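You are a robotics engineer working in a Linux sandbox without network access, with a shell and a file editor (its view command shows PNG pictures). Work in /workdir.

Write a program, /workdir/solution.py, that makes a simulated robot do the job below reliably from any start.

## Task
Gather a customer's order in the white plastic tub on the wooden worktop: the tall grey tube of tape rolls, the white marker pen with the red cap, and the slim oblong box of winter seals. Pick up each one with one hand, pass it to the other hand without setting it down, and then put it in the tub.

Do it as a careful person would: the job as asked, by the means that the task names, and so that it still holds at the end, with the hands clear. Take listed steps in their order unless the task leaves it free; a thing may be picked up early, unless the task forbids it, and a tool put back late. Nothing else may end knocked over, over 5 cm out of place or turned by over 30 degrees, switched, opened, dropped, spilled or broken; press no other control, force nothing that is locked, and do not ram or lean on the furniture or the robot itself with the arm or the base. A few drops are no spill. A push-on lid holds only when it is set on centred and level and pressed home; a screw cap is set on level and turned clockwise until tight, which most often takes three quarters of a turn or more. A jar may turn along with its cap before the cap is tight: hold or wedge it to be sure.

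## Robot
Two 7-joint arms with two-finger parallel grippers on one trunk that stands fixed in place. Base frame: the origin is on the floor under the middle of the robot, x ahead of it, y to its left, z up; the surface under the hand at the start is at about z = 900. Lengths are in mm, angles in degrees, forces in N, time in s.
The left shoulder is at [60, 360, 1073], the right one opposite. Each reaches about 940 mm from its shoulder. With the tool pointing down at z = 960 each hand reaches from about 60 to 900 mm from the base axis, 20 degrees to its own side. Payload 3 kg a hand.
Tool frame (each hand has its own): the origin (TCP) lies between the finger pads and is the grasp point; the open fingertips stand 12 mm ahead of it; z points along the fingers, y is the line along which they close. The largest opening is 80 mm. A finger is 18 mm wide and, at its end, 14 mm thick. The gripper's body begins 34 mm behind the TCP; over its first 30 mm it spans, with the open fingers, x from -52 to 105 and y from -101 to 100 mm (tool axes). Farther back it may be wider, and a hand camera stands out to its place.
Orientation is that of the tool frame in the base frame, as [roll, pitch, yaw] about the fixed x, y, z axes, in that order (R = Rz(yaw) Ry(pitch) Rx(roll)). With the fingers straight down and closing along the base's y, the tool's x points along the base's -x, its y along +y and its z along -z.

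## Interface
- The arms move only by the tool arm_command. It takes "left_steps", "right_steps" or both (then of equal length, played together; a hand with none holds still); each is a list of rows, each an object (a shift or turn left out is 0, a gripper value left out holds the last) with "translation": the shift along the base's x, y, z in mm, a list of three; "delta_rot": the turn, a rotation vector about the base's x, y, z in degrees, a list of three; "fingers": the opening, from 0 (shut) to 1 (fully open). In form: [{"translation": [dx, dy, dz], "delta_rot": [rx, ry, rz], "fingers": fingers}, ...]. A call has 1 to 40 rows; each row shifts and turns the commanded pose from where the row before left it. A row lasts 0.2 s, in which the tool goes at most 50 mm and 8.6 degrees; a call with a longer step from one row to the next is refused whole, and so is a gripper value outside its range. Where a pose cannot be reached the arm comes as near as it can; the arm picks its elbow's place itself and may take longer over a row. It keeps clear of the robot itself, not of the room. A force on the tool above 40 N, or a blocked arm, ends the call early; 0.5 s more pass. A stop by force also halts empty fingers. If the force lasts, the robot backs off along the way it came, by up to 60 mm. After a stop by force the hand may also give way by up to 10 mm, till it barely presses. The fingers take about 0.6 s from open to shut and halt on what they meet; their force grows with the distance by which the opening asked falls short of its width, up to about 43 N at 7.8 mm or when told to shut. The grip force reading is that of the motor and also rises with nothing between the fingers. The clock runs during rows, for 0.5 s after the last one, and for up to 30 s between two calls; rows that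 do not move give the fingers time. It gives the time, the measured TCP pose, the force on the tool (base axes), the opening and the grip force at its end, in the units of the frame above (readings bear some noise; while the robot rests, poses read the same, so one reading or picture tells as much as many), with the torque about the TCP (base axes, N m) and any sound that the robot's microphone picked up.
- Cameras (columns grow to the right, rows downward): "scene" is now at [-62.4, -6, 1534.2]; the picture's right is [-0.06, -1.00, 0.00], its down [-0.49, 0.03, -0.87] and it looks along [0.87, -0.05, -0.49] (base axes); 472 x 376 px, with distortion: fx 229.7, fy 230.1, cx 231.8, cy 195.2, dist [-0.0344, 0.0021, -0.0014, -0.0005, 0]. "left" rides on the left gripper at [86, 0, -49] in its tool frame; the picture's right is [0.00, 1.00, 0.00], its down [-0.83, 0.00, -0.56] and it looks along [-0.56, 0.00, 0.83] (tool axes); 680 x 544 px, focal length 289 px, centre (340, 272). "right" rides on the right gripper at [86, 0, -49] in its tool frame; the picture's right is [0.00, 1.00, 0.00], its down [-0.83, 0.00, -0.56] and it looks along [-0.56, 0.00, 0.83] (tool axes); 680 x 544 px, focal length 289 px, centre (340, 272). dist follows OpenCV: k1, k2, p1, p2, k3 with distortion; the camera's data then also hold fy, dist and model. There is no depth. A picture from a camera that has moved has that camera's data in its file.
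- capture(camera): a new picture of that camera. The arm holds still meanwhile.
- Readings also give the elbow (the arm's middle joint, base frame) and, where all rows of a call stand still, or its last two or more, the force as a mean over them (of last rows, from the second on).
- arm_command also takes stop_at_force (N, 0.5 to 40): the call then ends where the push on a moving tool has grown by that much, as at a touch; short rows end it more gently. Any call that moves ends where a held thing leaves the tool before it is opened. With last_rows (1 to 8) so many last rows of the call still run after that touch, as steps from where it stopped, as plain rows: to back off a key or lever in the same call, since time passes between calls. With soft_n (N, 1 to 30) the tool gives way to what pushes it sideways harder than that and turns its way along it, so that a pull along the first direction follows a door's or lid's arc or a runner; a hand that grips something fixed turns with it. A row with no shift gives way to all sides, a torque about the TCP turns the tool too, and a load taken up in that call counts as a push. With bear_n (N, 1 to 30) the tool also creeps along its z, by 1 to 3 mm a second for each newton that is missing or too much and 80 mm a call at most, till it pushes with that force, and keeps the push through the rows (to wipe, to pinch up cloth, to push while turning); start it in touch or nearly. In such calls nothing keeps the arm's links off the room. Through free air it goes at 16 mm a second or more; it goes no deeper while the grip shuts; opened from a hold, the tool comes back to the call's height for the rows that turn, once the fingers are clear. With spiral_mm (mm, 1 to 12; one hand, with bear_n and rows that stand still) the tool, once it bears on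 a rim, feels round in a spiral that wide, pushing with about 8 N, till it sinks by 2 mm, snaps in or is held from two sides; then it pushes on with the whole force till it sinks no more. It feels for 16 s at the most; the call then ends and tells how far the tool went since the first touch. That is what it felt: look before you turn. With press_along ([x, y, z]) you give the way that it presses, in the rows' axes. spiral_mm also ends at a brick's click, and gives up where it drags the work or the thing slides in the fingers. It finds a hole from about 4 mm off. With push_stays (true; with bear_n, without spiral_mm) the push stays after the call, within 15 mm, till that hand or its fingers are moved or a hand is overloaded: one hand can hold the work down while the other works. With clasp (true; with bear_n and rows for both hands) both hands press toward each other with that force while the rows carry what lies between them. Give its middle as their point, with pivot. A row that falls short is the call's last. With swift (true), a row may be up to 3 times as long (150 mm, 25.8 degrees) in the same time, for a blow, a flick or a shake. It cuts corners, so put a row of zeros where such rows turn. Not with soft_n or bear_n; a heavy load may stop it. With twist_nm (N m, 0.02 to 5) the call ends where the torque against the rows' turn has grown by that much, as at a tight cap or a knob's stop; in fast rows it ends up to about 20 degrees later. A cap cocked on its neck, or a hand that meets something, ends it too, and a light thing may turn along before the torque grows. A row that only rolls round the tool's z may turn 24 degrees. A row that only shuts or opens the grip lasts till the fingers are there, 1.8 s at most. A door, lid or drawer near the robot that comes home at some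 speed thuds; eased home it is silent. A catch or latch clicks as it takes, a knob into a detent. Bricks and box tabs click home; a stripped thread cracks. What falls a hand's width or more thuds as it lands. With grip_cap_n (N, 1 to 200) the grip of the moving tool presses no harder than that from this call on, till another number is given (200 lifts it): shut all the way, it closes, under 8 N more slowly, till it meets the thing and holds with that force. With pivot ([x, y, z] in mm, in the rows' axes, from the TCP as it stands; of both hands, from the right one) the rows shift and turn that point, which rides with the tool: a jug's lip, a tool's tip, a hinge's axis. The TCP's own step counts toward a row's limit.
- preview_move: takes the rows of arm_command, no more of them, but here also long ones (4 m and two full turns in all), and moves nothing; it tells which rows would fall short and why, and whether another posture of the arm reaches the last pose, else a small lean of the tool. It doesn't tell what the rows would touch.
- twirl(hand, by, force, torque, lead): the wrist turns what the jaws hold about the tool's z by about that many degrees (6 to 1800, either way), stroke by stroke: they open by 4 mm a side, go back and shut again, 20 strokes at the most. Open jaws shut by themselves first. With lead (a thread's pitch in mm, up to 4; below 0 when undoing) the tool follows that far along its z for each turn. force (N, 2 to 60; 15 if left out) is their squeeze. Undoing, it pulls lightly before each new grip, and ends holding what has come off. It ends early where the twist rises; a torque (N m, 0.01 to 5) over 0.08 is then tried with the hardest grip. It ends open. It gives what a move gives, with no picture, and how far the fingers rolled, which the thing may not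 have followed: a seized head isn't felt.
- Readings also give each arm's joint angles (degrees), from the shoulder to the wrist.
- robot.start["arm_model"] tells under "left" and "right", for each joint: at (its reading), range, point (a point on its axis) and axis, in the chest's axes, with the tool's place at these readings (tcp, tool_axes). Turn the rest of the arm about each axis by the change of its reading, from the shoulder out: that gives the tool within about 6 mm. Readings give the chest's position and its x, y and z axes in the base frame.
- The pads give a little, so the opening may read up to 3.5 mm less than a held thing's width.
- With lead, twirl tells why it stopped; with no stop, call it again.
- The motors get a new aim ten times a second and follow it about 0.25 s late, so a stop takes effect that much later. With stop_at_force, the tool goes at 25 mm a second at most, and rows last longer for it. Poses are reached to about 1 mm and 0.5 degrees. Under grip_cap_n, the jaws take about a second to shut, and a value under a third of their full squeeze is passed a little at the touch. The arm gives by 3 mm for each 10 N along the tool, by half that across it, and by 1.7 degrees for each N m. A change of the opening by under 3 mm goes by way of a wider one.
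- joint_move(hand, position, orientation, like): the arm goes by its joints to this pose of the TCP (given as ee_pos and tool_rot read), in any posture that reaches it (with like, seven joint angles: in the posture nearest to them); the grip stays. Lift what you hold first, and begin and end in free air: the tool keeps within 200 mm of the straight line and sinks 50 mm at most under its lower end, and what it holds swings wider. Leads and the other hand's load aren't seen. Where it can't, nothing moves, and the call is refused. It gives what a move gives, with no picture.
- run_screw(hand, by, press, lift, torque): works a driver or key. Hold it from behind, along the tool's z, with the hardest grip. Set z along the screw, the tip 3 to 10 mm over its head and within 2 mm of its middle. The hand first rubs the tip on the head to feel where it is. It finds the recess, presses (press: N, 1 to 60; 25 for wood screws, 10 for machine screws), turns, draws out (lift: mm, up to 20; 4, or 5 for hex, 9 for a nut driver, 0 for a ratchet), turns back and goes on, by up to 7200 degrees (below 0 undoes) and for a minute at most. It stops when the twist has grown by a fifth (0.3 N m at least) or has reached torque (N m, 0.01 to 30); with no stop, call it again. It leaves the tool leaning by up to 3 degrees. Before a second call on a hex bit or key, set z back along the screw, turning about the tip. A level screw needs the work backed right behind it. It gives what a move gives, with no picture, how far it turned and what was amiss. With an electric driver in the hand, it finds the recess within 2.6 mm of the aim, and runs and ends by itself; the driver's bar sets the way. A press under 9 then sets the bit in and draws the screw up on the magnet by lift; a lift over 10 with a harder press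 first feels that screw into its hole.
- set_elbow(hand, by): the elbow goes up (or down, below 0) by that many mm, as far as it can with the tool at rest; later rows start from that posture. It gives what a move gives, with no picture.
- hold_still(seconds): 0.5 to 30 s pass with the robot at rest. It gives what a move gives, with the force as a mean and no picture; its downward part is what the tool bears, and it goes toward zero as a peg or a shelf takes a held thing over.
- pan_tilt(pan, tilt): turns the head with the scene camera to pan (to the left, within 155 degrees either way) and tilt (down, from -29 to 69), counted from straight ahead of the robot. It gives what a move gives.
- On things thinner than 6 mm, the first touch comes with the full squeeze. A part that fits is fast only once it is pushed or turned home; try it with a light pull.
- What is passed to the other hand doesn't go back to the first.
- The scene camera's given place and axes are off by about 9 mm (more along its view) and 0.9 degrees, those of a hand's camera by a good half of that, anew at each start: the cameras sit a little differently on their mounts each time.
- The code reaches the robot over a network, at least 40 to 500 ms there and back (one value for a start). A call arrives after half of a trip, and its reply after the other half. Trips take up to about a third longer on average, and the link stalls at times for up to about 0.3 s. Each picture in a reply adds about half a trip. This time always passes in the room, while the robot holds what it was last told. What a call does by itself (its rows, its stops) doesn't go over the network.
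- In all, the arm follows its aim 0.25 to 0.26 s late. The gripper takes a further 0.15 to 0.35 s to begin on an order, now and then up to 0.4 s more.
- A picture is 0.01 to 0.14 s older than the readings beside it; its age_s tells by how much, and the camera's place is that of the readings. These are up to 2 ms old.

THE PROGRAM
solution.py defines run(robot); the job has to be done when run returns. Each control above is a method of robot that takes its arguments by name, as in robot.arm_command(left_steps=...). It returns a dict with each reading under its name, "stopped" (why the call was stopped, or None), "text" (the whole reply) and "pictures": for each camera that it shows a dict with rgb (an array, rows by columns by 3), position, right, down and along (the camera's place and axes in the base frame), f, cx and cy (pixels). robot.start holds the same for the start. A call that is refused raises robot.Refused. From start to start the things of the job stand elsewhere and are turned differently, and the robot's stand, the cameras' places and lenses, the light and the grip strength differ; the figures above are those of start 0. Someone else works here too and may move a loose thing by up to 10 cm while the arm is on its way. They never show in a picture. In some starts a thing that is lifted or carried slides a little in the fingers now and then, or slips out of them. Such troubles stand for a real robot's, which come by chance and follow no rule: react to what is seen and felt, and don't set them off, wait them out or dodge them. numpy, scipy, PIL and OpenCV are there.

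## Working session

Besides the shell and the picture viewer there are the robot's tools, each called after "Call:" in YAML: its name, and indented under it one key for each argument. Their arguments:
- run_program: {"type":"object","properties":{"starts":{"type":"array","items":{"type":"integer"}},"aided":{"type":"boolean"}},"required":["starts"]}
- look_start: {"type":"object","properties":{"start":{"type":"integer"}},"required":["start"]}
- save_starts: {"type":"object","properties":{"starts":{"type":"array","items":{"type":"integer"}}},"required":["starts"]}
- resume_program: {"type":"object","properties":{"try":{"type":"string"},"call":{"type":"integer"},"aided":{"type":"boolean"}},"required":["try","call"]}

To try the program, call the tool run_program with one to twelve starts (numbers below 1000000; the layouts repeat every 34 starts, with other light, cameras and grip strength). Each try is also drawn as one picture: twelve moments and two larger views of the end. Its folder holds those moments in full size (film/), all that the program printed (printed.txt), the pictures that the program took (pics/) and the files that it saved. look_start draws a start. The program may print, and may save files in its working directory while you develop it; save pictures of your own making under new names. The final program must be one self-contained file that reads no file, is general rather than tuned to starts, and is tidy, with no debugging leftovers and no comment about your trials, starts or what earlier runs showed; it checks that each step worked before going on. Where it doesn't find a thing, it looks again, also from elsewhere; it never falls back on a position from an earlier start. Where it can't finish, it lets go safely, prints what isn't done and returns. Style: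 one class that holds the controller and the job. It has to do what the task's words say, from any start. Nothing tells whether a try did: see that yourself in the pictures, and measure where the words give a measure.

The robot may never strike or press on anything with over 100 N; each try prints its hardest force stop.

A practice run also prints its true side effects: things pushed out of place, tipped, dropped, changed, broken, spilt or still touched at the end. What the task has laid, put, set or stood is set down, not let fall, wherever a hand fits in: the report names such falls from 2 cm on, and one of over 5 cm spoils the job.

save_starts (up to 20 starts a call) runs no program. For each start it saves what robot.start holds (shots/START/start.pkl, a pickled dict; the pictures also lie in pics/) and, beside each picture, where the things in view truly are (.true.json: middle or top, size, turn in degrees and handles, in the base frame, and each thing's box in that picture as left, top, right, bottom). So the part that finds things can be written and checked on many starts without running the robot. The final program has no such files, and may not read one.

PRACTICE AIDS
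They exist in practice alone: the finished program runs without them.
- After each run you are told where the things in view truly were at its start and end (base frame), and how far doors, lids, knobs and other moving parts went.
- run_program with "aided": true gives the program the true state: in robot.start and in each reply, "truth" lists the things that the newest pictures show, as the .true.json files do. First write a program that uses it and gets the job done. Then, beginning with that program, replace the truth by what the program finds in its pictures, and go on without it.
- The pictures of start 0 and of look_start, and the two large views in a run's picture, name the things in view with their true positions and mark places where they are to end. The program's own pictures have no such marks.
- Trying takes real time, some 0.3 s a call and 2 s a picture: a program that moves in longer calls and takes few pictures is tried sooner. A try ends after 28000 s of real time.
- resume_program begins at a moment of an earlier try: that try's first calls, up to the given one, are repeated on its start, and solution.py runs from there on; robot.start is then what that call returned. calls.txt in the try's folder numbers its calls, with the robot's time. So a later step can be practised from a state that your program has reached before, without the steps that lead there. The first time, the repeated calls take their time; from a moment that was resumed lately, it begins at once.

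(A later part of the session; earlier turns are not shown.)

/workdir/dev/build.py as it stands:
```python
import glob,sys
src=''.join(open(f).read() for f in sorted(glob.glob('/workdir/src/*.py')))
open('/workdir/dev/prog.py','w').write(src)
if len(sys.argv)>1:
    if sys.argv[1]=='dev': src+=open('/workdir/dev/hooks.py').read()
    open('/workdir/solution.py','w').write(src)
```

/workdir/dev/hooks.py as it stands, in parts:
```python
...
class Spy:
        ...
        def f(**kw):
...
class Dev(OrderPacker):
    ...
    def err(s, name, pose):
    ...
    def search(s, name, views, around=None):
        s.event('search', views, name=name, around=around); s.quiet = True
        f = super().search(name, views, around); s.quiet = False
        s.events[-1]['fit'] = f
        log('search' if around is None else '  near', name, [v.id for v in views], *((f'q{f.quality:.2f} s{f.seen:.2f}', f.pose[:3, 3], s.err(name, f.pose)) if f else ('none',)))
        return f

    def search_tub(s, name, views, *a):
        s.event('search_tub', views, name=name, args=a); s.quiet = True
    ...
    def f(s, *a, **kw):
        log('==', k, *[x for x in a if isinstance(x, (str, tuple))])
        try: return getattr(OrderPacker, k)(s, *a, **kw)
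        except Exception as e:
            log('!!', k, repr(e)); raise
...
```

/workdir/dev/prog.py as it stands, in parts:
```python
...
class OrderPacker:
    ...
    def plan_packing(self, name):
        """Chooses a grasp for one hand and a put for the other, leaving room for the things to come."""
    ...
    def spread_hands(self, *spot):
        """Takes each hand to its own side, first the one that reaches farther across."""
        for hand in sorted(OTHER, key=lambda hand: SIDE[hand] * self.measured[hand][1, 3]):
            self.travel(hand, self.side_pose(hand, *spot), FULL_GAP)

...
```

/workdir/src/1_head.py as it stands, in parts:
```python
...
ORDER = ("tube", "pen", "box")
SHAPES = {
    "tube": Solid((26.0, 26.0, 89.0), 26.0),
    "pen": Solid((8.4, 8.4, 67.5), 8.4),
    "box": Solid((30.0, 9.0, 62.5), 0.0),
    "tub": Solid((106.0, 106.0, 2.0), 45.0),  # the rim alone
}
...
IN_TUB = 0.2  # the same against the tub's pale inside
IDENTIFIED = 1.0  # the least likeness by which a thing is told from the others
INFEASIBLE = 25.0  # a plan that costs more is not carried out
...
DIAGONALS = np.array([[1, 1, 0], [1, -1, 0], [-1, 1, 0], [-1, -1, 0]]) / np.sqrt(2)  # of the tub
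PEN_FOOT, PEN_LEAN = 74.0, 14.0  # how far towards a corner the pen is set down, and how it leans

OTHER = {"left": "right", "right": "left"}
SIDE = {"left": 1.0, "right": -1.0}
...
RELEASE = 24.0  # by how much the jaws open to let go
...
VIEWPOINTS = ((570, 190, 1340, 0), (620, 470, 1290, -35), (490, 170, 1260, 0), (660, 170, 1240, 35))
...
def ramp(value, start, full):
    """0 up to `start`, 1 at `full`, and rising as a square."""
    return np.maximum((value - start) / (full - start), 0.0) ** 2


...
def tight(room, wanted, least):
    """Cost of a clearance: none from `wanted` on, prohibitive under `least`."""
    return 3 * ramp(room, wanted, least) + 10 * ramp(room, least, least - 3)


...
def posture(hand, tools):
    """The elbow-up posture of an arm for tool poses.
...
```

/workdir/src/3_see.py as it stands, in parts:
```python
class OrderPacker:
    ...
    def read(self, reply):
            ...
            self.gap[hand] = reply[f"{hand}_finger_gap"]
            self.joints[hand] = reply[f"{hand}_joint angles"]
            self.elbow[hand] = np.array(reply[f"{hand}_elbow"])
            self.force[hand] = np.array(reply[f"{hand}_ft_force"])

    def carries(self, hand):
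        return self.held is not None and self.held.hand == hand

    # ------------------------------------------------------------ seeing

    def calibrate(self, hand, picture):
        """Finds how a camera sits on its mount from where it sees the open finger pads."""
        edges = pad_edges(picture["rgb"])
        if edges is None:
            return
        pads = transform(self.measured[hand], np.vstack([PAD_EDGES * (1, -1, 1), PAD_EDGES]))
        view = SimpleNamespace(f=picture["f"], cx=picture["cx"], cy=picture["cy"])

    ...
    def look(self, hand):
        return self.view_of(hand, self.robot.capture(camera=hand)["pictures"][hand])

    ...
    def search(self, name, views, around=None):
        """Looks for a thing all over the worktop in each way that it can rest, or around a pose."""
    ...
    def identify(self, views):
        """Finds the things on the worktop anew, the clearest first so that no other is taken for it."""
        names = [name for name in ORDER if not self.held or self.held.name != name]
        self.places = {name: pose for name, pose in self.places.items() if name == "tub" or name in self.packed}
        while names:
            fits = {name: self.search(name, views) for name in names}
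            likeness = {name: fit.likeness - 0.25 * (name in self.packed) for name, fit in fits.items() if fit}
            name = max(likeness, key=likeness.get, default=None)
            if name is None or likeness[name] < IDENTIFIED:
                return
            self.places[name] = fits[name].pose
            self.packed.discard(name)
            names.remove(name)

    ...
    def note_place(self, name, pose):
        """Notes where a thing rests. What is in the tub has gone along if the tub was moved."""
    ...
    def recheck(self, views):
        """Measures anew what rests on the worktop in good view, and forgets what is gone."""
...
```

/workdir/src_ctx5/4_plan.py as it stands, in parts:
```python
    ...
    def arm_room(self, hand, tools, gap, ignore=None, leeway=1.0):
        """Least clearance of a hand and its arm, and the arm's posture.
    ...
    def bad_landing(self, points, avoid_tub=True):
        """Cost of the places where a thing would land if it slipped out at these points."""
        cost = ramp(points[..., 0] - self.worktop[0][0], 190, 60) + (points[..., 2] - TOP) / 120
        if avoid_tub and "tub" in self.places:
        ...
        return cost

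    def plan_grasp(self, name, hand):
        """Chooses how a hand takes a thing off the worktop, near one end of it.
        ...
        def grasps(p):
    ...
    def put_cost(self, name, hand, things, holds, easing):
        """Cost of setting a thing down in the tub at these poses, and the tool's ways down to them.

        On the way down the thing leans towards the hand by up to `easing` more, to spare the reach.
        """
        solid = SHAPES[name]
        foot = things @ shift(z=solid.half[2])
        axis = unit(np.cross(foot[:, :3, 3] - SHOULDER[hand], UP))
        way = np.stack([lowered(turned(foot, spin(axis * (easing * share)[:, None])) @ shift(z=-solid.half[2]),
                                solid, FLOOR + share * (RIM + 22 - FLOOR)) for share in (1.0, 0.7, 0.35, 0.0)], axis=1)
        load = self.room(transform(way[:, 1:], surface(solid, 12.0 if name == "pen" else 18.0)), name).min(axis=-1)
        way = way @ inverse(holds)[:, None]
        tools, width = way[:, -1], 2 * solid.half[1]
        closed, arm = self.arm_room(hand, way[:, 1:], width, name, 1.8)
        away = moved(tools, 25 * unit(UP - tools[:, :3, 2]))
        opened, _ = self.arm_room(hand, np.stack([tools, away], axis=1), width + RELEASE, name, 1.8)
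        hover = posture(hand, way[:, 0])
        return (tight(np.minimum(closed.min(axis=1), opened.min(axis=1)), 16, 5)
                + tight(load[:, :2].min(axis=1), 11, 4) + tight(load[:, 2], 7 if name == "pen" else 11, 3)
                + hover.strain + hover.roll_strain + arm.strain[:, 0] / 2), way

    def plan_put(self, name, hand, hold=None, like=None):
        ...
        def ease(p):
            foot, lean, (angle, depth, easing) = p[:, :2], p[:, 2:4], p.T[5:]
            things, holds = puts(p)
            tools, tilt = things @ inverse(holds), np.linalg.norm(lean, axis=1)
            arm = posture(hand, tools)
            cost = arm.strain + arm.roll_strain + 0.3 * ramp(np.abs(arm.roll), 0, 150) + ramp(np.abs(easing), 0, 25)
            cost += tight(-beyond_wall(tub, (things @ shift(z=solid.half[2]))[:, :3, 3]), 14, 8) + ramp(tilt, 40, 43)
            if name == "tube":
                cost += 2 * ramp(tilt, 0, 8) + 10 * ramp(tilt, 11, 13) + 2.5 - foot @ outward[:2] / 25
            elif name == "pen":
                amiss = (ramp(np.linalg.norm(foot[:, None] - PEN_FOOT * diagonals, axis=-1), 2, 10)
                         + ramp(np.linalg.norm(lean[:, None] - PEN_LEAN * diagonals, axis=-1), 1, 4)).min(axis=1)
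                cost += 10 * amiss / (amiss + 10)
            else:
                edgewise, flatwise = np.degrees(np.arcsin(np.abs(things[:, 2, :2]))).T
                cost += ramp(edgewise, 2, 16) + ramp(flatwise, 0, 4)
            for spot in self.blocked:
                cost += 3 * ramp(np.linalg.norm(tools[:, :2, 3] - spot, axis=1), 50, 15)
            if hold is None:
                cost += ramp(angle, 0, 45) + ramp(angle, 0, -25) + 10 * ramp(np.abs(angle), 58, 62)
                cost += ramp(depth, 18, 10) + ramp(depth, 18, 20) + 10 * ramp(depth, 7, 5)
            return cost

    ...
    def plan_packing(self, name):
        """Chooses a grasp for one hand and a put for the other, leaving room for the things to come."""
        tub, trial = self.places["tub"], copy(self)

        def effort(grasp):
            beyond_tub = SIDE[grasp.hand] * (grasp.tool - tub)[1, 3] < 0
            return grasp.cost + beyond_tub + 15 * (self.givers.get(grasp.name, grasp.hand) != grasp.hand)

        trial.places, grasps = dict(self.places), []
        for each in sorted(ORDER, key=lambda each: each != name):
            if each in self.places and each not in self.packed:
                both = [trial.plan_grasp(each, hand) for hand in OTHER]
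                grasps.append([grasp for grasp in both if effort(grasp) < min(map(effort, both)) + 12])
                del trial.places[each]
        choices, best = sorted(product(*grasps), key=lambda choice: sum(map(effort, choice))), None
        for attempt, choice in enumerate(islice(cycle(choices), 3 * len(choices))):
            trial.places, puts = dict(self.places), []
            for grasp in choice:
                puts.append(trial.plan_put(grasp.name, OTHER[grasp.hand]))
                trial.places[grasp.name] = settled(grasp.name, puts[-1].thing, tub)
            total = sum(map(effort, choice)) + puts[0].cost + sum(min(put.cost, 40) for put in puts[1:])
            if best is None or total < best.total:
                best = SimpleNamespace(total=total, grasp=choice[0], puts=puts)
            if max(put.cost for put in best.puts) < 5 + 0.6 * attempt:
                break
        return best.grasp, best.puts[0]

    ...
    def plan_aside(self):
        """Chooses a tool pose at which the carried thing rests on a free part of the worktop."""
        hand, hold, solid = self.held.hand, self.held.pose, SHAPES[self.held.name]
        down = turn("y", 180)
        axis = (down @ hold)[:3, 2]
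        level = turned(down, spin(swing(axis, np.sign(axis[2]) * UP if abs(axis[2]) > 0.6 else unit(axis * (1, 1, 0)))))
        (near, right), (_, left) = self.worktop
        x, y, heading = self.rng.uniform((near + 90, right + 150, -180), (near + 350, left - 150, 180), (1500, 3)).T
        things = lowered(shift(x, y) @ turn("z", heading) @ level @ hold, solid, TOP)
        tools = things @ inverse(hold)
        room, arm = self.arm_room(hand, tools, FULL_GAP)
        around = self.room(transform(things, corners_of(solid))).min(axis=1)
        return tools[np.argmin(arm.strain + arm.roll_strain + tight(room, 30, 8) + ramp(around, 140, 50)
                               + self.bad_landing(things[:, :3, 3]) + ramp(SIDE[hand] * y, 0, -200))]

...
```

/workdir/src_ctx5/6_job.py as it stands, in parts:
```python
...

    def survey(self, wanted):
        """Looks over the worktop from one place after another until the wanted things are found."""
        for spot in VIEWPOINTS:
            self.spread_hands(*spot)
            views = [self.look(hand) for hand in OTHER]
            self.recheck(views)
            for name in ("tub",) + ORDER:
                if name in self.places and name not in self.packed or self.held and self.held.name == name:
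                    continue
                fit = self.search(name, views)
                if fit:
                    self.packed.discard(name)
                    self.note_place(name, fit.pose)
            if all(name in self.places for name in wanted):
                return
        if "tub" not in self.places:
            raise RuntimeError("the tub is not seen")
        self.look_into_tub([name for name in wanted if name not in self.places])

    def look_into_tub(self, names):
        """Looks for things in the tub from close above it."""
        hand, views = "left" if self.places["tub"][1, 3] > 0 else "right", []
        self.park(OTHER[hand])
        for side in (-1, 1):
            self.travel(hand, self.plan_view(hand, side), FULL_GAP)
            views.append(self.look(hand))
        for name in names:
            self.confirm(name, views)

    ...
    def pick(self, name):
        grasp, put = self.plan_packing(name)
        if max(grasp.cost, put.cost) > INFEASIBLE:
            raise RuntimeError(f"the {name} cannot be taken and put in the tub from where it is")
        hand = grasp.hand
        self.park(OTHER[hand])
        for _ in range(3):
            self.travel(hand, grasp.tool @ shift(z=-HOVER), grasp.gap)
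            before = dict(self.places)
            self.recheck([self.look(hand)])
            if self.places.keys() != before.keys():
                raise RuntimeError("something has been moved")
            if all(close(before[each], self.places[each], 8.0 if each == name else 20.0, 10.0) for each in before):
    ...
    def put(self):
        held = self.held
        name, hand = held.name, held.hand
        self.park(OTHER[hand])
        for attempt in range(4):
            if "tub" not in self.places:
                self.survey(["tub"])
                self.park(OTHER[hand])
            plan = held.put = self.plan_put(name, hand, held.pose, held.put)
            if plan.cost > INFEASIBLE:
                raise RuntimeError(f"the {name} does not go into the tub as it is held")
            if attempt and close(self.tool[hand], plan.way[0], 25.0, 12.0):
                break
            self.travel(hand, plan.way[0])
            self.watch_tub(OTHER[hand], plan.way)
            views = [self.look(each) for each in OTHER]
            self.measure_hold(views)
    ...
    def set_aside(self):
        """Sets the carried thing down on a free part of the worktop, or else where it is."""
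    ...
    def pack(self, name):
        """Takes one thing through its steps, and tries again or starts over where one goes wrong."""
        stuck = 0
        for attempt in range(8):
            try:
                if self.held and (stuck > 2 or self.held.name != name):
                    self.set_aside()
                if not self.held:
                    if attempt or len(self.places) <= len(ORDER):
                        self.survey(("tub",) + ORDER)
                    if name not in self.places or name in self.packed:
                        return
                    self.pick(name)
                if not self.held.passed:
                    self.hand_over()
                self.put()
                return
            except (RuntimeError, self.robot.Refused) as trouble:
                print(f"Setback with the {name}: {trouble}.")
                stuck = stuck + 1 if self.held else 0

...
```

```bash
cd /workdir; export OPENBLAS_NUM_THREADS=1; python3 - <<'E'
def sub(p,a,b,n=1):
    s=open(p).read(); assert s.count(a)>=1,(p,a); 
    if n==1: assert s.count(a)==1,(p,a,s.count(a))
    open(p,'w').write(s.replace(a,b))
sub('src/1_head.py','IDENTIFIED = 1.0','IDENTIFIED = 0.9')
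sub('src/1_head.py','PEN_FOOT, PEN_LEAN = 74.0, 14.0','PEN_FOOT, PEN_LEAN = 81.0, 11.0')
P='src/4_plan.py'
sub(P,'''        closed, arm = self.arm_room(hand, way[:, 1:], width, name, 1.8)
''','''        leeway = 2.5 if name == "pen" else 1.8
        closed, arm = self.arm_room(hand, way[:, 1:], width, name, leeway)
''')
sub(P,'width + RELEASE, name, 1.8)','width + RELEASE, name, leeway)')
sub(P,'PEN_FOOT * diagonals, axis=-1), 2, 10)','PEN_FOOT * diagonals, axis=-1), 2, 7)')
sub(P,'PEN_LEAN * diagonals, axis=-1), 1, 4)','PEN_LEAN * diagonals, axis=-1), 1, 3.5)')
sub(P,'''            beyond_tub = SIDE[grasp.hand] * (grasp.tool - tub)[1, 3] < 0
            return grasp.cost + beyond_tub + 15 * (self.givers.get(grasp.name, grasp.hand) != grasp.hand)
''','''            return grasp.cost + (SIDE[grasp.hand] * (grasp.tool - tub)[1, 3] < 0)
''')
sub(P,'''                both = [trial.plan_grasp(each, hand) for hand in OTHER]
                grasps.append([grasp for grasp in both if effort(grasp) < min(map(effort, both)) + 12])
''','''                options = [trial.plan_grasp(each, hand) for hand in OTHER if self.givers.get(each, hand) == hand]
                grasps.append([grasp for grasp in options if effort(grasp) < min(map(effort, options)) + 12])
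''')
sub(P,'''        """Chooses a grasp for one hand and a put for the other, leaving room for the things to come."""
''','''        """Chooses a grasp for one hand and a put for the other, leaving room for the things to come.

        A thing that has been passed before is never passed the other way.
        """
''')
sub(P,'''        """Chooses a tool pose at which the carried thing rests on a free part of the worktop."""''','''        """Chooses a tool pose that rests the carried thing on free worktop that both hands reach."""''')
sub(P,'''        return tools[np.argmin(arm.strain + arm.roll_strain + tight(room, 30, 8) + ramp(around, 140, 50)
                               + self.bad_landing(things[:, :3, 3]) + ramp(SIDE[hand] * y, 0, -200))]''',
'''        return tools[np.argmin(arm.strain + arm.roll_strain + posture(OTHER[hand], tools).strain + tight(room, 30, 8)
                               + ramp(around, 140, 50) + self.bad_landing(things[:, :3, 3]))]''')
E
python3 dev/build.py; cd dev; (PUT=1 python3 fake.py $(seq 0 16) > f1.txt 2>&1 &); PUT=1 timeout 560 python3 fake.py $(seq 17 33) > f2.txt 2>&1; sleep 15; cat f1.txt f2.txt
```

```text
0 tube r put  0.2 b  2 tt  2 th  0 e  2 r 60 d 18 | 0 pen  r put  1.1 b -7 tt  2 th 10 e  3 r 82 d 10 | 0 box  r put  0.0 b  1 tt  3 th  2 e  2 r 36 d 18
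1 tube r put  1.0 b 23 tt 24 th  1 e  7 r 65 d 16 | 1 pen  r put  1.1 b-11 tt  2 th  9 e  3 r 82 d 12 | 1 box  r put  0.1 b  3 tt  3 th  0 e  5 r 40 d 17
2 tube r put  0.8 b 17 tt 17 th  1 e  6 r 53 d 17 | 2 pen  r put  1.2 b -7 tt  3 th 10 e  4 r 80 d 10 | 2 box  r put  0.0 b  9 tt  8 th  1 e  0 r 46 d 18
3 tube r put  0.4 b 13 tt 15 th  2 e 10 r 64 d 17 | 3 pen  r put  1.2 b-10 tt  2 th 11 e  2 r 80 d 10 | 3 box  r put  0.0 b -0 tt  2 th  2 e -0 r 41 d 18
4 tube r put  0.7 b 17 tt 18 th  1 e  8 r 56 d 17 | 4 pen  r put  1.1 b-13 tt  3 th 10 e  2 r 80 d 11 | 4 box  r put  0.0 b  4 tt  6 th  2 e  1 r 60 d 17
5 tube r put  0.4 b 14 tt 15 th  1 e 10 r 62 d 18 | 5 pen  r put  1.1 b -6 tt  4 th 10 e -0 r 80 d 10 | 5 box  r put  0.0 b  0 tt  2 th  2 e  1 r 39 d 18
6 tube r put  3.2 b 31 tt 34 th  3 e  8 r 31 d 14 | 6 pen  r put  1.3 b -4 tt  7 th 11 e  6 r 81 d 10 | 6 box  r put  0.4 b 15 tt 23 th  8 e  5 r 39 d 17
7 tube r put  0.6 b  4 tt  4 th  0 e  8 r 59 d 17 | 7 pen  r put  1.1 b -7 tt  3 th 10 e  4 r 81 d 10 | 7 box  r put  0.1 b  2 tt  4 th  2 e  0 r 32 d 16
8 tube r put  3.5 b 32 tt 34 th  3 e  8 r 20 d 14 | 8 pen  r put  1.5 b -0 tt 11 th 11 e  5 r 81 d 10 | 8 box  r put  1.1 b 16 tt 23 th  7 e 13 r 60 d 13
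9 tube r put  1.5 b 29 tt 31 th  2 e  9 r 55 d 15 | 9 pen  r put  1.1 b -7 tt  3 th 10 e  3 r 80 d 10 | 9 box  r put  0.2 b  9 tt 11 th  3 e  7 r 53 d 16
10 tube r put  0.3 b  5 tt  5 th  1 e  8 r 62 d 17 | 10 pen  r put  1.0 b-11 tt  1 th 10 e -0 r 80 d 11 | 10 box  r put  0.0 b  1 tt  2 th  1 e  0 r 32 d 18
11 tube r put  0.9 b 26 tt 27 th  1 e  9 r 60 d 16 | 11 pen  r put  1.0 b-11 tt  1 th 10 e  2 r 79 d 11 | 11 box  r put  0.1 b  7 tt  7 th  0 e  3 r 42 d 18
12 tube r put  1.6 b 29 tt 30 th  1 e 10 r 50 d 15 | 12 pen  r put  1.1 b -6 tt  4 th 10 e  4 r 81 d 10 | 12 box  r put  0.2 b  7 tt 11 th  4 e  7 r 46 d 17
13 tube r put  0.1 b  7 tt  6 th  1 e  3 r 65 d 17 | 13 pen  r put  1.2 b-11 tt  1 th 10 e  9 r 83 d 11 | 13 box  r put  0.0 b  0 tt  1 th  1 e  4 r 42 d 18
14 tube r put  0.5 b 20 tt 21 th  1 e  6 r 58 d 18 | 14 pen  r put  1.1 b -8 tt  2 th 10 e  4 r 81 d 10 | 14 box  r put  0.0 b -0 tt  4 th  4 e  2 r 34 d 18
15 tube r put  2.1 b 32 tt 34 th  2 e  8 r 50 d 13 | 15 pen  r put  1.1 b -8 tt  2 th 10 e  6 r 80 d 11 | 15 box  r put  0.2 b 13 tt 16 th  4 e  5 r 34 d 16
16 tube r put  0.4 b  5 tt  4 th  1 e  4 r 61 d 18 | 17 tube r put  0.2 b 12 tt 11 th  1 e  4 r 62 d 18 | 17 pen  r put  1.2 b -6 tt  4 th 10 e  1 r 79 d 10 | 17 box  r put  0.0 b  3 tt  5 th  2 e  1 r 46 d 18
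18 tube r put  0.6 b 19 tt 20 th  2 e  8 r 62 d 18 | 18 pen  r put  1.2 b -9 tt  0 th 10 e  6 r 82 d 11 | 18 box  r put  0.0 b  1 tt  3 th  2 e  2 r 51 d 17
19 tube r put  1.4 b 26 tt 28 th  2 e  9 r 50 d 16 | 19 pen  l put  4.1 b 28 tt 38 th 10 e  8 r 84 d  8 | 19 box  r put  0.1 b  8 tt 10 th  2 e  6 r 43 d 17
20 tube r put  0.2 b  8 tt  9 th  1 e  4 r 63 d 18 | 20 pen  r put  1.3 b -7 tt  3 th 10 e  9 r 81 d 10 | 20 box  r put  0.0 b  1 tt  3 th  2 e  3 r 35 d 18
21 tube r put  0.7 b 19 tt 21 th  2 e 12 r 64 d 18 | 21 pen  r put  1.3 b -8 tt  2 th 10 e  6 r 83 d 11 | 21 box  r put  0.0 b  0 tt  2 th  2 e  2 r 45 d 18
22 tube r put  4.0 b 30 tt 33 th  3 e  9 r 10 d 15 | 22 pen  r put  1.4 b  2 tt 12 th 10 e  7 r 82 d  9 | 22 box  r put  1.3 b 20 tt 31 th 11 e 10 r 54 d 15
23 tube l put  6.3 b 33 tt 36 th  3 e  8 r 39 d 13 | 23 pen  l put  2.5 b 46 tt 56 th  9 e 16 r 77 d 17 | 23 box  r put  4.9 b 18 tt 37 th 20 e  9 r 45 d 11
24 tube r put  2.7 b 31 tt 34 th  3 e  9 r 39 d 14 | 24 pen  l put  1.2 b -4 tt  6 th 10 e  4 r 82 d 10 | 24 box  r put  0.3 b 15 tt 15 th  0 e  7 r 57 d 16
25 tube r put  0.9 b 17 tt 18 th  1 e  7 r 48 d 18 | 25 pen  r put  1.1 b-10 tt  0 th 10 e  1 r 83 d 11 | 25 box  r put  0.0 b  4 tt  3 th  1 e  4 r 57 d 17
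26 tube r put  0.3 b 13 tt 12 th  1 e  5 r 65 d 18 | 26 pen  r put  1.1 b-10 tt  0 th 10 e  3 r 82 d 11 | 26 box  r put  0.0 b  1 tt  1 th  0 e  4 r 49 d 18
27 tube r put  1.6 b 27 tt 28 th  1 e  9 r 47 d 16 | 27 pen  r put  1.1 b -9 tt  1 th 10 e  3 r 82 d 11 | 27 box  r put  0.1 b  9 tt 13 th  4 e  3 r 43 d 18
28 tube r put  2.6 b 32 tt 35 th  3 e  8 r 46 d 13 | 28 pen  r put  1.3 b -6 tt  5 th 11 e  6 r 82 d 10 | 28 box  r put  0.4 b 13 tt 17 th  3 e  8 r 40 d 15
29 tube r put  3.9 b 30 tt 33 th  3 e  9 r  7 d 14 | 29 pen  r put  1.5 b  3 tt 14 th 11 e  7 r 80 d  9 | 
```

```bash
cd /workdir; export OPENBLAS_NUM_THREADS=1; python3 - <<'E'
def sub(p,a,b,n=1):
    s=open(p).read(); assert s.count(a)==1,(p,a,s.count(a))
    open(p,'w').write(s.replace(a,b))
J='src/6_job.py'
s=open(J).read()
old=s[s.index('    def survey(self, wanted):'):s.index('    def look_into_tub')]
new='''    def survey(self, first=0):
        """Looks over the worktop from one viewpoint after another until everything is found."""
        for spot in VIEWPOINTS[first:] + VIEWPOINTS[:first]:
            self.spread_hands(*spot)
            views = [self.look(hand) for hand in OTHER]
            self.recheck(views)
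            tub = None if "tub" in self.places else self.search("tub", views)
            if tub:
                self.note_place("tub", tub.pose)
            self.identify(views)
            if not self.missing():
                return
        if "tub" not in self.places:
            raise RuntimeError("the tub is not seen")
        if not self.held:
            self.look_into_tub(self.missing())

    def missing(self):
        return [name for name in SHAPES if name not in self.places and not (self.held and self.held.name == name)]

'''
sub(J,old,new)
sub(J,'''        grasp, put = self.plan_packing(name)
        if max(grasp.cost, put.cost) > INFEASIBLE:
            raise RuntimeError(f"the {name} cannot be taken and put in the tub from where it is")
''','''        """Lifts a thing, with a plan for the tub or, where there is none, to bring it within reach."""
        grasp, put = self.plan_packing(name)
        if max(grasp.cost, put.cost) > INFEASIBLE:
            grasp, put = min((self.plan_grasp(name, hand) for hand in OTHER), key=lambda grasp: grasp.cost), None
            if grasp.cost > INFEASIBLE:
                raise RuntimeError(f"the {name} cannot be taken from where it is")
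''')
sub(J,'''                self.survey(["tub"])
                self.park''','''                self.survey()
                self.park''')
sub(J,'''                    if attempt or len(self.places) <= len(ORDER):
                        self.survey(("tub",) + ORDER)
''','''                    if attempt or self.missing():
                        self.survey(attempt // 2)
''')
sub(J,'''                    self.pick(name)
                if not self.held.passed:''','''                    self.pick(name)
                if self.held.put is None:
                    self.set_aside()
                    continue
                if not self.held.passed:''')
sub(J,'''        self.survey(["tub"])

''','''        self.survey()

''')
E
cat src/6_job.py | sed -n 1,50p; cat dev/f1.txt dev/f2.txt | tail -5
```

```text
    # ------------------------------------------------------------ the job

    def find_worktop(self):
        self.measure_worktop([self.view_of(hand, self.robot.start["pictures"][hand]) for hand in OTHER])
        for _ in range(2):
            if self.worktop is None:
                self.wood = {}
                for hand in OTHER:
                    self.follow(hand, [moved(self.tool[hand], (30, 0, 50))])
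                self.measure_worktop([self.look(hand) for hand in OTHER])
        if self.worktop is None:
            raise RuntimeError("the worktop is not seen")

    def survey(self, first=0):
        """Looks over the worktop from one viewpoint after another until everything is found."""
        for spot in VIEWPOINTS[first:] + VIEWPOINTS[:first]:
            self.spread_hands(*spot)
            views = [self.look(hand) for hand in OTHER]
            self.recheck(views)
            tub = None if "tub" in self.places else self.search("tub", views)
            if tub:
                self.note_place("tub", tub.pose)
            self.identify(views)
            if not self.missing():
                return
        if "tub" not in self.places:
            raise RuntimeError("the tub is not seen")
        if not self.held:
            self.look_into_tub(self.missing())

    def missing(self):
        return [name for name in SHAPES if name not in self.places and not (self.held and self.held.name == name)]

    def look_into_tub(self, names):
        """Looks for things in the tub from close above it."""
        hand, views = "left" if self.places["tub"][1, 3] > 0 else "right", []
        self.park(OTHER[hand])
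        for side in (-1, 1):
            self.travel(hand, self.plan_view(hand, side), FULL_GAP)
            views.append(self.look(hand))
        for name in names:
            self.confirm(name, views)

    def confirm(self, name, views):
        """Counts a thing as packed if the views show it in the tub."""
        fit = self.search_tub(name, views, self.places.get(name))
        if fit:
            self.places[name] = fit.pose
            self.packed.add(name)
25 tube r put  0.9 b 17 tt 18 th  1 e  7 r 48 d 18 | 25 pen  r put  1.1 b-10 tt  0 th 10 e  1 r 83 d 11 | 25 box  r put  0.0 b  4 tt  3 th  1 e  4 r 57 d 17
26 tube r put  0.3 b 13 tt 12 th  1 e  5 r 65 d 18 | 26 pen  r put  1.1 b-10 tt  0 th 10 e  3 r 82 d 11 | 26 box  r put  0.0 b  1 tt  1 th  0 e  4 r 49 d 18
27 tube r put  1.6 b 27 tt 28 th  1 e  9 r 47 d 16 | 27 pen  r put  1.1 b -9 tt  1 th 10 e  3 r 82 d 11 | 27 box  r put  0.1 b  9 tt 13 th  4 e  3 r 43 d 18
28 tube r put  2.6 b 32 tt 35 th  3 e  8 r 46 d 13 | 28 pen  r put  1.3 b -6 tt  5 th 11 e  6 r 82 d 10 | 28 box  r put  0.4 b 13 tt 17 th  3 e  8 r 40 d 15
29 tube r put  3.9 b 30 tt 33 th  3 e  9 r  7 d 14 | 29 pen  r put  1.5 b  3 tt 14 th 11 e  7 r 80 d  9 | 
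```

```bash
cd /workdir; export OPENBLAS_NUM_THREADS=1; pkill -f fake.py; python3 - <<'E'
def sub(p,a,b,n=1):
    s=open(p).read(); assert s.count(a)==1,(p,a,s.count(a))
    open(p,'w').write(s.replace(a,b))
J='src/6_job.py'
sub(J,'''        for spot in VIEWPOINTS[first:] + VIEWPOINTS[:first]:
            self.spread_hands(*spot)
            views = [self.look(hand) for hand in OTHER]
            self.recheck(views)
''','''        viewpoints = VIEWPOINTS[first:] + VIEWPOINTS[:first]
        self.spread_hands(*viewpoints[0])
        self.places = {name: pose for name, pose in self.places.items() if name == "tub" or name in self.packed}
        for spot in viewpoints:
            self.spread_hands(*spot)
            views = [self.look(hand) for hand in OTHER]
            self.recheck(views)
''')
S='src/3_see.py'
sub(S,'''        """Finds the things on the worktop anew, the clearest first so that no other is taken for it."""
        names = [name for name in ORDER if not self.held or self.held.name != name]
        self.places = {name: pose for name, pose in self.places.items() if name == "tub" or name in self.packed}
''','''        """Finds things on the worktop, the clearest first so that no other is taken for it.

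        What counts as packed is looked for as well, in case it has got out.
        """
        names = [name for name in ORDER if name in self.missing() or name in self.packed]
''')
sub(J,'''    def missing(self):
        return [name for name in SHAPES if name not in self.places and not (self.held and self.held.name == name)]

''','')
sub(S,'''    # ------------------------------------------------------------ seeing
''','''    def missing(self):
        """The things whose whereabouts are not known."""
        return [name for name in SHAPES if name not in self.places and not (self.held and self.held.name == name)]

    # ------------------------------------------------------------ seeing
''')
H='dev/hooks.py'
sub(H,"(f'q{f.quality:.2f} s{f.seen:.2f}', f.pose[:3, 3], s.err(name, f.pose)) if f else ('none',)))\n        return f\n\n    def search_tub","(f'L{f.likeness:.2f} q{f.quality:.2f} s{f.seen:.2f}', f.pose[:3, 3], s.err(name, f.pose)) if f else ('none',)))\n        return f\n\n    def search_tub")
E
python3 dev/build.py dev
```

```text
(no output)
```

Call:
run_program:
  starts: [46]
  aided: true

```text
start 46: the program ran to its end; ended at 409 s after 187 calls; force stops 0; side effects: none; picture: runs/016_start46/film.png
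truly, at the start (base frame, mm): tape tube middle [633.0, -239.0, 989.0], turned -21.0 degrees; white tub middle [832.0, 128.0, 955.0], turned 154.0 degrees; marker pen middle [580.0, 47.0, 909.0], turned -32.0 degrees; half-size winter seal box middle [769.0, -205.0, 930.0], turned 48.0 degrees
truly, at the end (base frame, mm): tape tube middle [889.0, 145.0, 993.0], turned 34.0 degrees; white tub middle [832.0, 128.0, 955.0], turned 154.0 degrees; marker pen middle [741.0, 94.0, 971.0], turned -160.0 degrees; half-size winter seal box middle [804.0, 165.0, 966.0], turned 20.0 degrees
truly, parts that move: top drawer slides from 0 (shut) to 475 (open) mm: 0 at the start, 0 to 0 on the way, 0 at the end; second drawer slides from 0 (shut) to 475 (open) mm: 0 at the start, 0 to 0 on the way, 0 at the end; right stock cupboard door turns from 0 (shut) to 108 (open) degrees: 0 at the start, 0 to 0 on the way, 0 at the end
Setback with the pen: the pen has slid to the fingertips.
All three things were passed and are in the tub.
time 407.9 pics 40 calls 187 cpu 132
```

View /workdir/runs/016_start46/film.png

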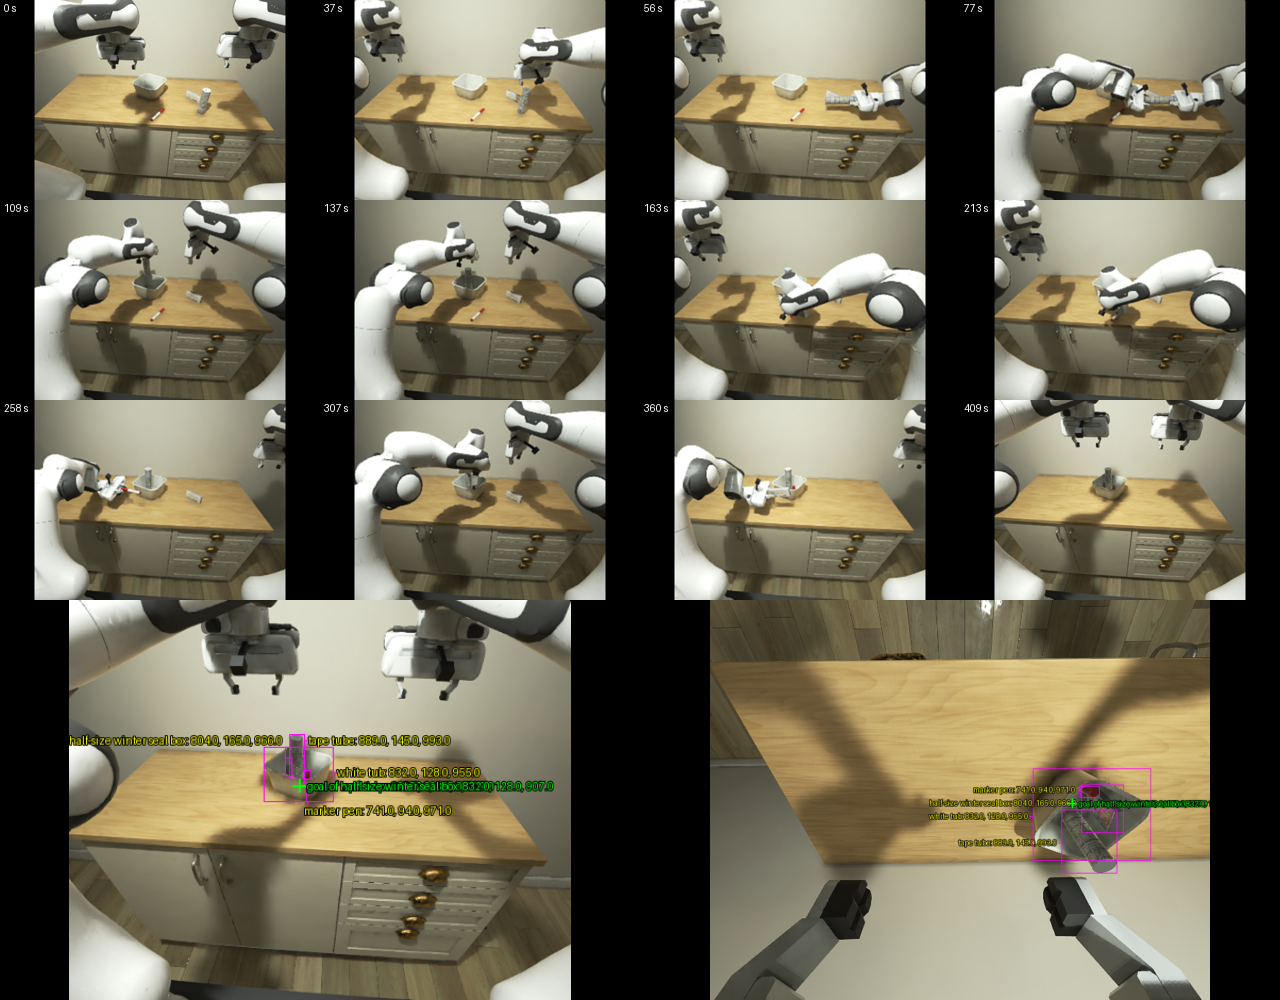

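```bash
cd /workdir; grep -v 'try \|  fit' runs/016_start46/log.txt | cut -c1-190
```

```text
   0.0 c0   == survey
   4.6 c6   search tub [2, 3] L1.67 q0.81 s0.91 [ 830.5  128.  1008. ] err [-1.5  0.   0. ] -0
   4.6 c6   search tube [2, 3] L1.27 q0.42 s0.86 [ 635.7 -239.9  989. ] err [ 2.7 -0.9  0. ] 0
   4.6 c6   search pen [2, 3] L1.61 q0.79 s1.00 [579.3  48.5 908.6] err [-0.7  1.5 -0.4] -0
   4.6 c6   search box [2, 3] L1.61 q0.74 s1.00 [ 768.7 -202.   930. ] err [-0.3  3.   0. ] -1
   4.6 c6   search tube [2, 3] L1.31 q0.43 s0.80 [ 635.6 -239.7  989. ] err [ 2.6 -0.7  0. ] 0
   4.6 c6   search pen [2, 3] L1.61 q0.79 s1.00 [579.3  48.4 908.6] err [-0.7  1.4 -0.4] -0
   4.6 c6   search tube [2, 3] L1.31 q0.43 s0.80 [ 635.6 -239.7  989. ] err [ 2.6 -0.7  0. ] 0
   4.6 c6   == pick tube
   4.6 c6   packing tube right 0.0 1.6 [50.4 -4.4 -2.8 -0.  -6.5 27.7 15.3  7.7]
  36.8 c11    near pen [4] L1.63 q0.96 s0.64 [579.6  49.  908.6] err [-0.4  2.  -0.4] -2
  36.8 c11    near tube [4] L1.43 q0.57 s0.93 [ 631.8 -239.9  989. ] err [-1.2 -0.9  0. ] 0
  45.2 c15  gap right 0 -> 51.9 F [-0.8, -0.3, -0.2] at [ 631.2 -240.3 1057. ]
  46.6 c17  hold True change [-8.3 -0.2  1.2] [-0.2  3.1  0.1]
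  46.6 c17  == hand_over
  46.6 c17  plan_pass 2.3 [ 622.9 -275.8 1012.4] [  5.2  99.3 -11. ] [ 630.5 -134.4  996. ] [  3.3 -91.4 -40.5]
  62.7 c23  hold True change [ 1.4  0.9 -1.7] [-0.1 -0.9  0.2]
  69.3 c27  hold True change [1.5 0.2 0.6] [-0.6 -1.8 -0.2]
  72.8 c30  hold True change [ 1.5 -0.4  0.3] [-0.1 -1.7  0.1]
  77.3 c31  gap left 0 -> 52.1 F [-0.9, 0.7, 0.6] at [ 634.9 -136.3  992.3]
  78.7 c32  gap right 76 -> 76.1 F [0.0, -0.4, -0.4] at [ 624.1 -276.3 1013. ]
  80.2 c33  == put
  86.8 c35  plan_put tube left 0.8 [  61.    19.6   -1.5   -0.2 -146.9  -18.1   16.7    8.8]
 101.1 c41  hold True change [ 2.1  0.2 -1.4] [ 0.1 -1.4 -0.2]
 101.1 c41    near tub [12, 13] L1.66 q0.92 s0.62 [ 830.9  124.6 1008. ] err [-1.1 -3.4  0. ] 3
 101.1 c41    near box [12, 13] L1.51 q0.81 s0.50 [ 768.6 -207.7  930. ] err [-0.4 -2.7  0. ] -0
 101.1 c41    near pen [12, 13] L1.45 q0.93 s0.50 [579.4  44.7 908.6] err [-0.6 -2.3 -0.4] -1
 101.1 c41  plan_put tube left 1.1 [  58.8   19.    -2.4    0.5 -149.8  -18.1   17.     8.9]
 118.3 c45  STOP stopped in row 7 (left hand): the force on the tool changed by as much as was asked; the commanded pose now li [[0.8, 0.1, 0.4]]
 123.7 c48  gap left 76 -> 75.9 F [-1.0, 0.1, 0.0] at [ 884.6  146.3 1067.8]
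 127.0 c52  in tub tube [14, 15] q0.33 s0.95 [890.1 144.3 993.1] err [ 1.1 -0.7  0.1] 0 180 [904.0, 1082.0]
 127.0 c52  == pick pen
 127.0 c52  packing pen right 0.1 1.2 [-75.7 -30.6  -8.9  -3.7  39.3  -4.9  10.4   4.2]
 145.8 c57    near pen [16] L1.78 q0.83 s1.00 [580.3  48.2 908.6] err [ 0.3  1.2 -0.4] 0
 153.8 c61  gap right 0 -> 15.9 F [0.5, -0.5, 1.1] at [546.   69.5 914.8]
 155.2 c63  hold True change [ 1.4 -0.3  7.1] [-0.2 20.3  0.6]
 155.2 c63  == set_down
 165.8 c69  gap right 40 -> 40.0 F [0.0, -0.6, 0.1] at [547.3  70.7 939.7]
 168.7 c71  !! pick RuntimeError('the pen has slid to the fingertips')
 168.7 c71  == survey
 176.7 c77    near tub [18, 19] L1.58 q0.77 s0.86 [ 830.7  127.9 1008. ] err [-1.3 -0.1  0. ] -0
 176.7 c77  search tube [18, 19] L1.04 q0.38 s1.00 [ 789.4 -187.7  926. ] err [ -99.6 -332.7  -67. ] 90 BIG
 176.7 c77  search pen [18, 19] L1.57 q0.77 s1.00 [580.   49.2 908.6] err [-1.   1.2 -0.4] -0
 176.7 c77  search box [18, 19] L1.70 q0.76 s1.00 [ 769.1 -201.7  930. ] err [0.1 3.3 0. ] -1
 176.7 c77  search tube [18, 19] none
 176.7 c77  search pen [18, 19] L1.56 q0.77 s1.00 [580.   49.2 908.6] err [-1.   1.2 -0.4] -0
 176.7 c77  search tube [18, 19] none
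 176.7 c77  == pick pen
 176.7 c77  packing pen right 0.1 1.1 [-76.3 -26.6  -9.2  -3.4  36.7  -8.5  10.8   5.4]
 210.3 c84    near pen [20] L1.80 q0.85 s1.00 [580.8  49.  908.6] err [-0.2  1.  -0.4] -0
 218.0 c88  gap right 0 -> 15.9 F [-0.1, -0.5, -0.5] at [547.   69.7 915.3]
 219.3 c90  hold True change [-0.7  0.   1.2] [ 0.3 -0.3 -0.1]
 219.3 c90  == hand_over
 219.3 c90  plan_pass 4.8 [ 613.7  182.  1054.6] [ 26.3   5.1 -96.3] [ 642.9  274.6 1048.3] [-31.5 -93.9  13.5]
 238.4 c100 hold True change [ 1.5 -0.6 -2.1] [-0.1  0.3 -0.1]
 244.6 c104 hold True change [-0.3  0.2  0.2] [-0.  -0.2 -0. ]
 248.8 c105 gap left 0 -> 19.8 F [1.0, -0.7, 0.4] at [ 646.8  273.8 1051.1]
 250.1 c106 gap right 40 -> 39.7 F [0.9, -0.4, 0.3] at [ 617.2  182.9 1055.9]
 251.7 c107 == put
 259.8 c111 plan_put pen left 1.6 [-75.1 -26.7  -8.5  -3.2  36.7  -8.4  10.8   5.9]
 278.4 c118 hold True change [-3.5  1.1  1.7] [-0.1  0.3 -0.1]
 278.4 c118   near tub [26, 27] L1.70 q0.85 s0.79 [ 832.7  126.8 1008. ] err [ 0.7 -1.2  0. ] 1
 278.4 c118   near box [26, 27] L1.56 q0.64 s1.00 [ 770.5 -208.3  930. ] err [ 1.5 -3.3  0. ] -1
 278.4 c118 plan_put pen left 0.3 [-74.2 -28.1  -9.1  -3.3  36.8  -8.5  10.5   5.5]
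 293.8 c122 STOP stopped in row 9 (left hand): the force on the tool changed by as much as was asked; the commanded pose now li [[0.2, -0.2, 1.0]]
 296.8 c124 gap left 44 -> 43.9 F [-1.2, 0.0, 0.7] at [ 742.6   94.3 1025.5]
 300.7 c128 in tub pen [28, 29] q0.50 s0.63 [743.   91.5 970.9] err [ 2.  -2.5 -0.1] -1 72 [904.0, 1038.0]
 300.7 c128 == pick box
 300.7 c128 packing box right 0.0 0.2 [-26.3  37.7  -3.5  -0.5  19.7   6.3  17.3   8.5]
 315.9 c133   near box [30] L1.86 q0.89 s1.00 [ 769.3 -205.3  930. ] err [ 0.3 -0.3  0. ] -0
 323.8 c137 gap right 0 -> 17.5 F [0.9, 0.5, -0.2] at [ 744.5 -232.1  940. ]
 325.2 c139 hold True change [-1.5 -0.8 -0.5] [0.3 4.4 0.1]
 325.2 c139 == hand_over
 325.2 c139 plan_pass 3.6 [ 607.6  129.7 1066.9] [ 16.3   2.9 -98.6] [ 614.9  207.7 1037.4] [ -4.  -99.1  12.5]
 338.4 c145 hold True change [ 0.4 -0.2 -0.7] [ 0.  -2.5 -0.4]
 344.0 c149 hold True change [-0.1 -0.1 -0.6] [-0.2  2.6  0.3]
 347.5 c150 gap left 0 -> 17.0 F [0.4, 0.2, 0.1] at [ 615.7  208.8 1040.1]
 348.9 c151 gap right 41 -> 41.5 F [0.8, 0.1, 0.2] at [ 610.2  129.5 1065.7]
 350.5 c152 == put
 360.6 c158 plan_put box left 0.1 [-26.4  37.2  -3.3  -0.5  20.7   6.5  17.4   7.1]
 372.3 c164 hold True change [1.  0.8 0.2] [ 0.1 -2.9  0.1]
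 372.3 c164   near tub [36, 37] L1.65 q0.88 s0.67 [ 831.8  127.1 1008. ] err [-0.2 -0.9  0. ] 1
 372.3 c164 plan_put box left 0.1 [-26.9  37.7  -3.3  -0.3  21.4   6.6  17.4   6.1]
 387.1 c168 STOP stopped in row 8 (left hand): the force on the tool changed by as much as was asked; the commanded pose now li [[0.7, 0.3, -0.6]]
 391.5 c171 gap left 42 -> 41.4 F [-0.2, 0.8, 0.8] at [ 798.2  164.2 1013.6]
 394.8 c175 in tub box [38, 39] q0.24 s0.64 [804.  164.4 966.8] err [ 0.  -0.6  0.8] 28 90 [904.0, 1029.0]
 394.8 c175 == check_result
 394.8 c175 == survey
 407.9 c187   near tub [40, 41] L1.52 q0.75 s0.78 [ 830.   128.5 1008. ] err [-2.   0.5  0. ] -1
 407.9 c187 search tube [40, 41] none
 407.9 c187 search pen [40, 41] none
 407.9 c187 search box [40, 41] none
```

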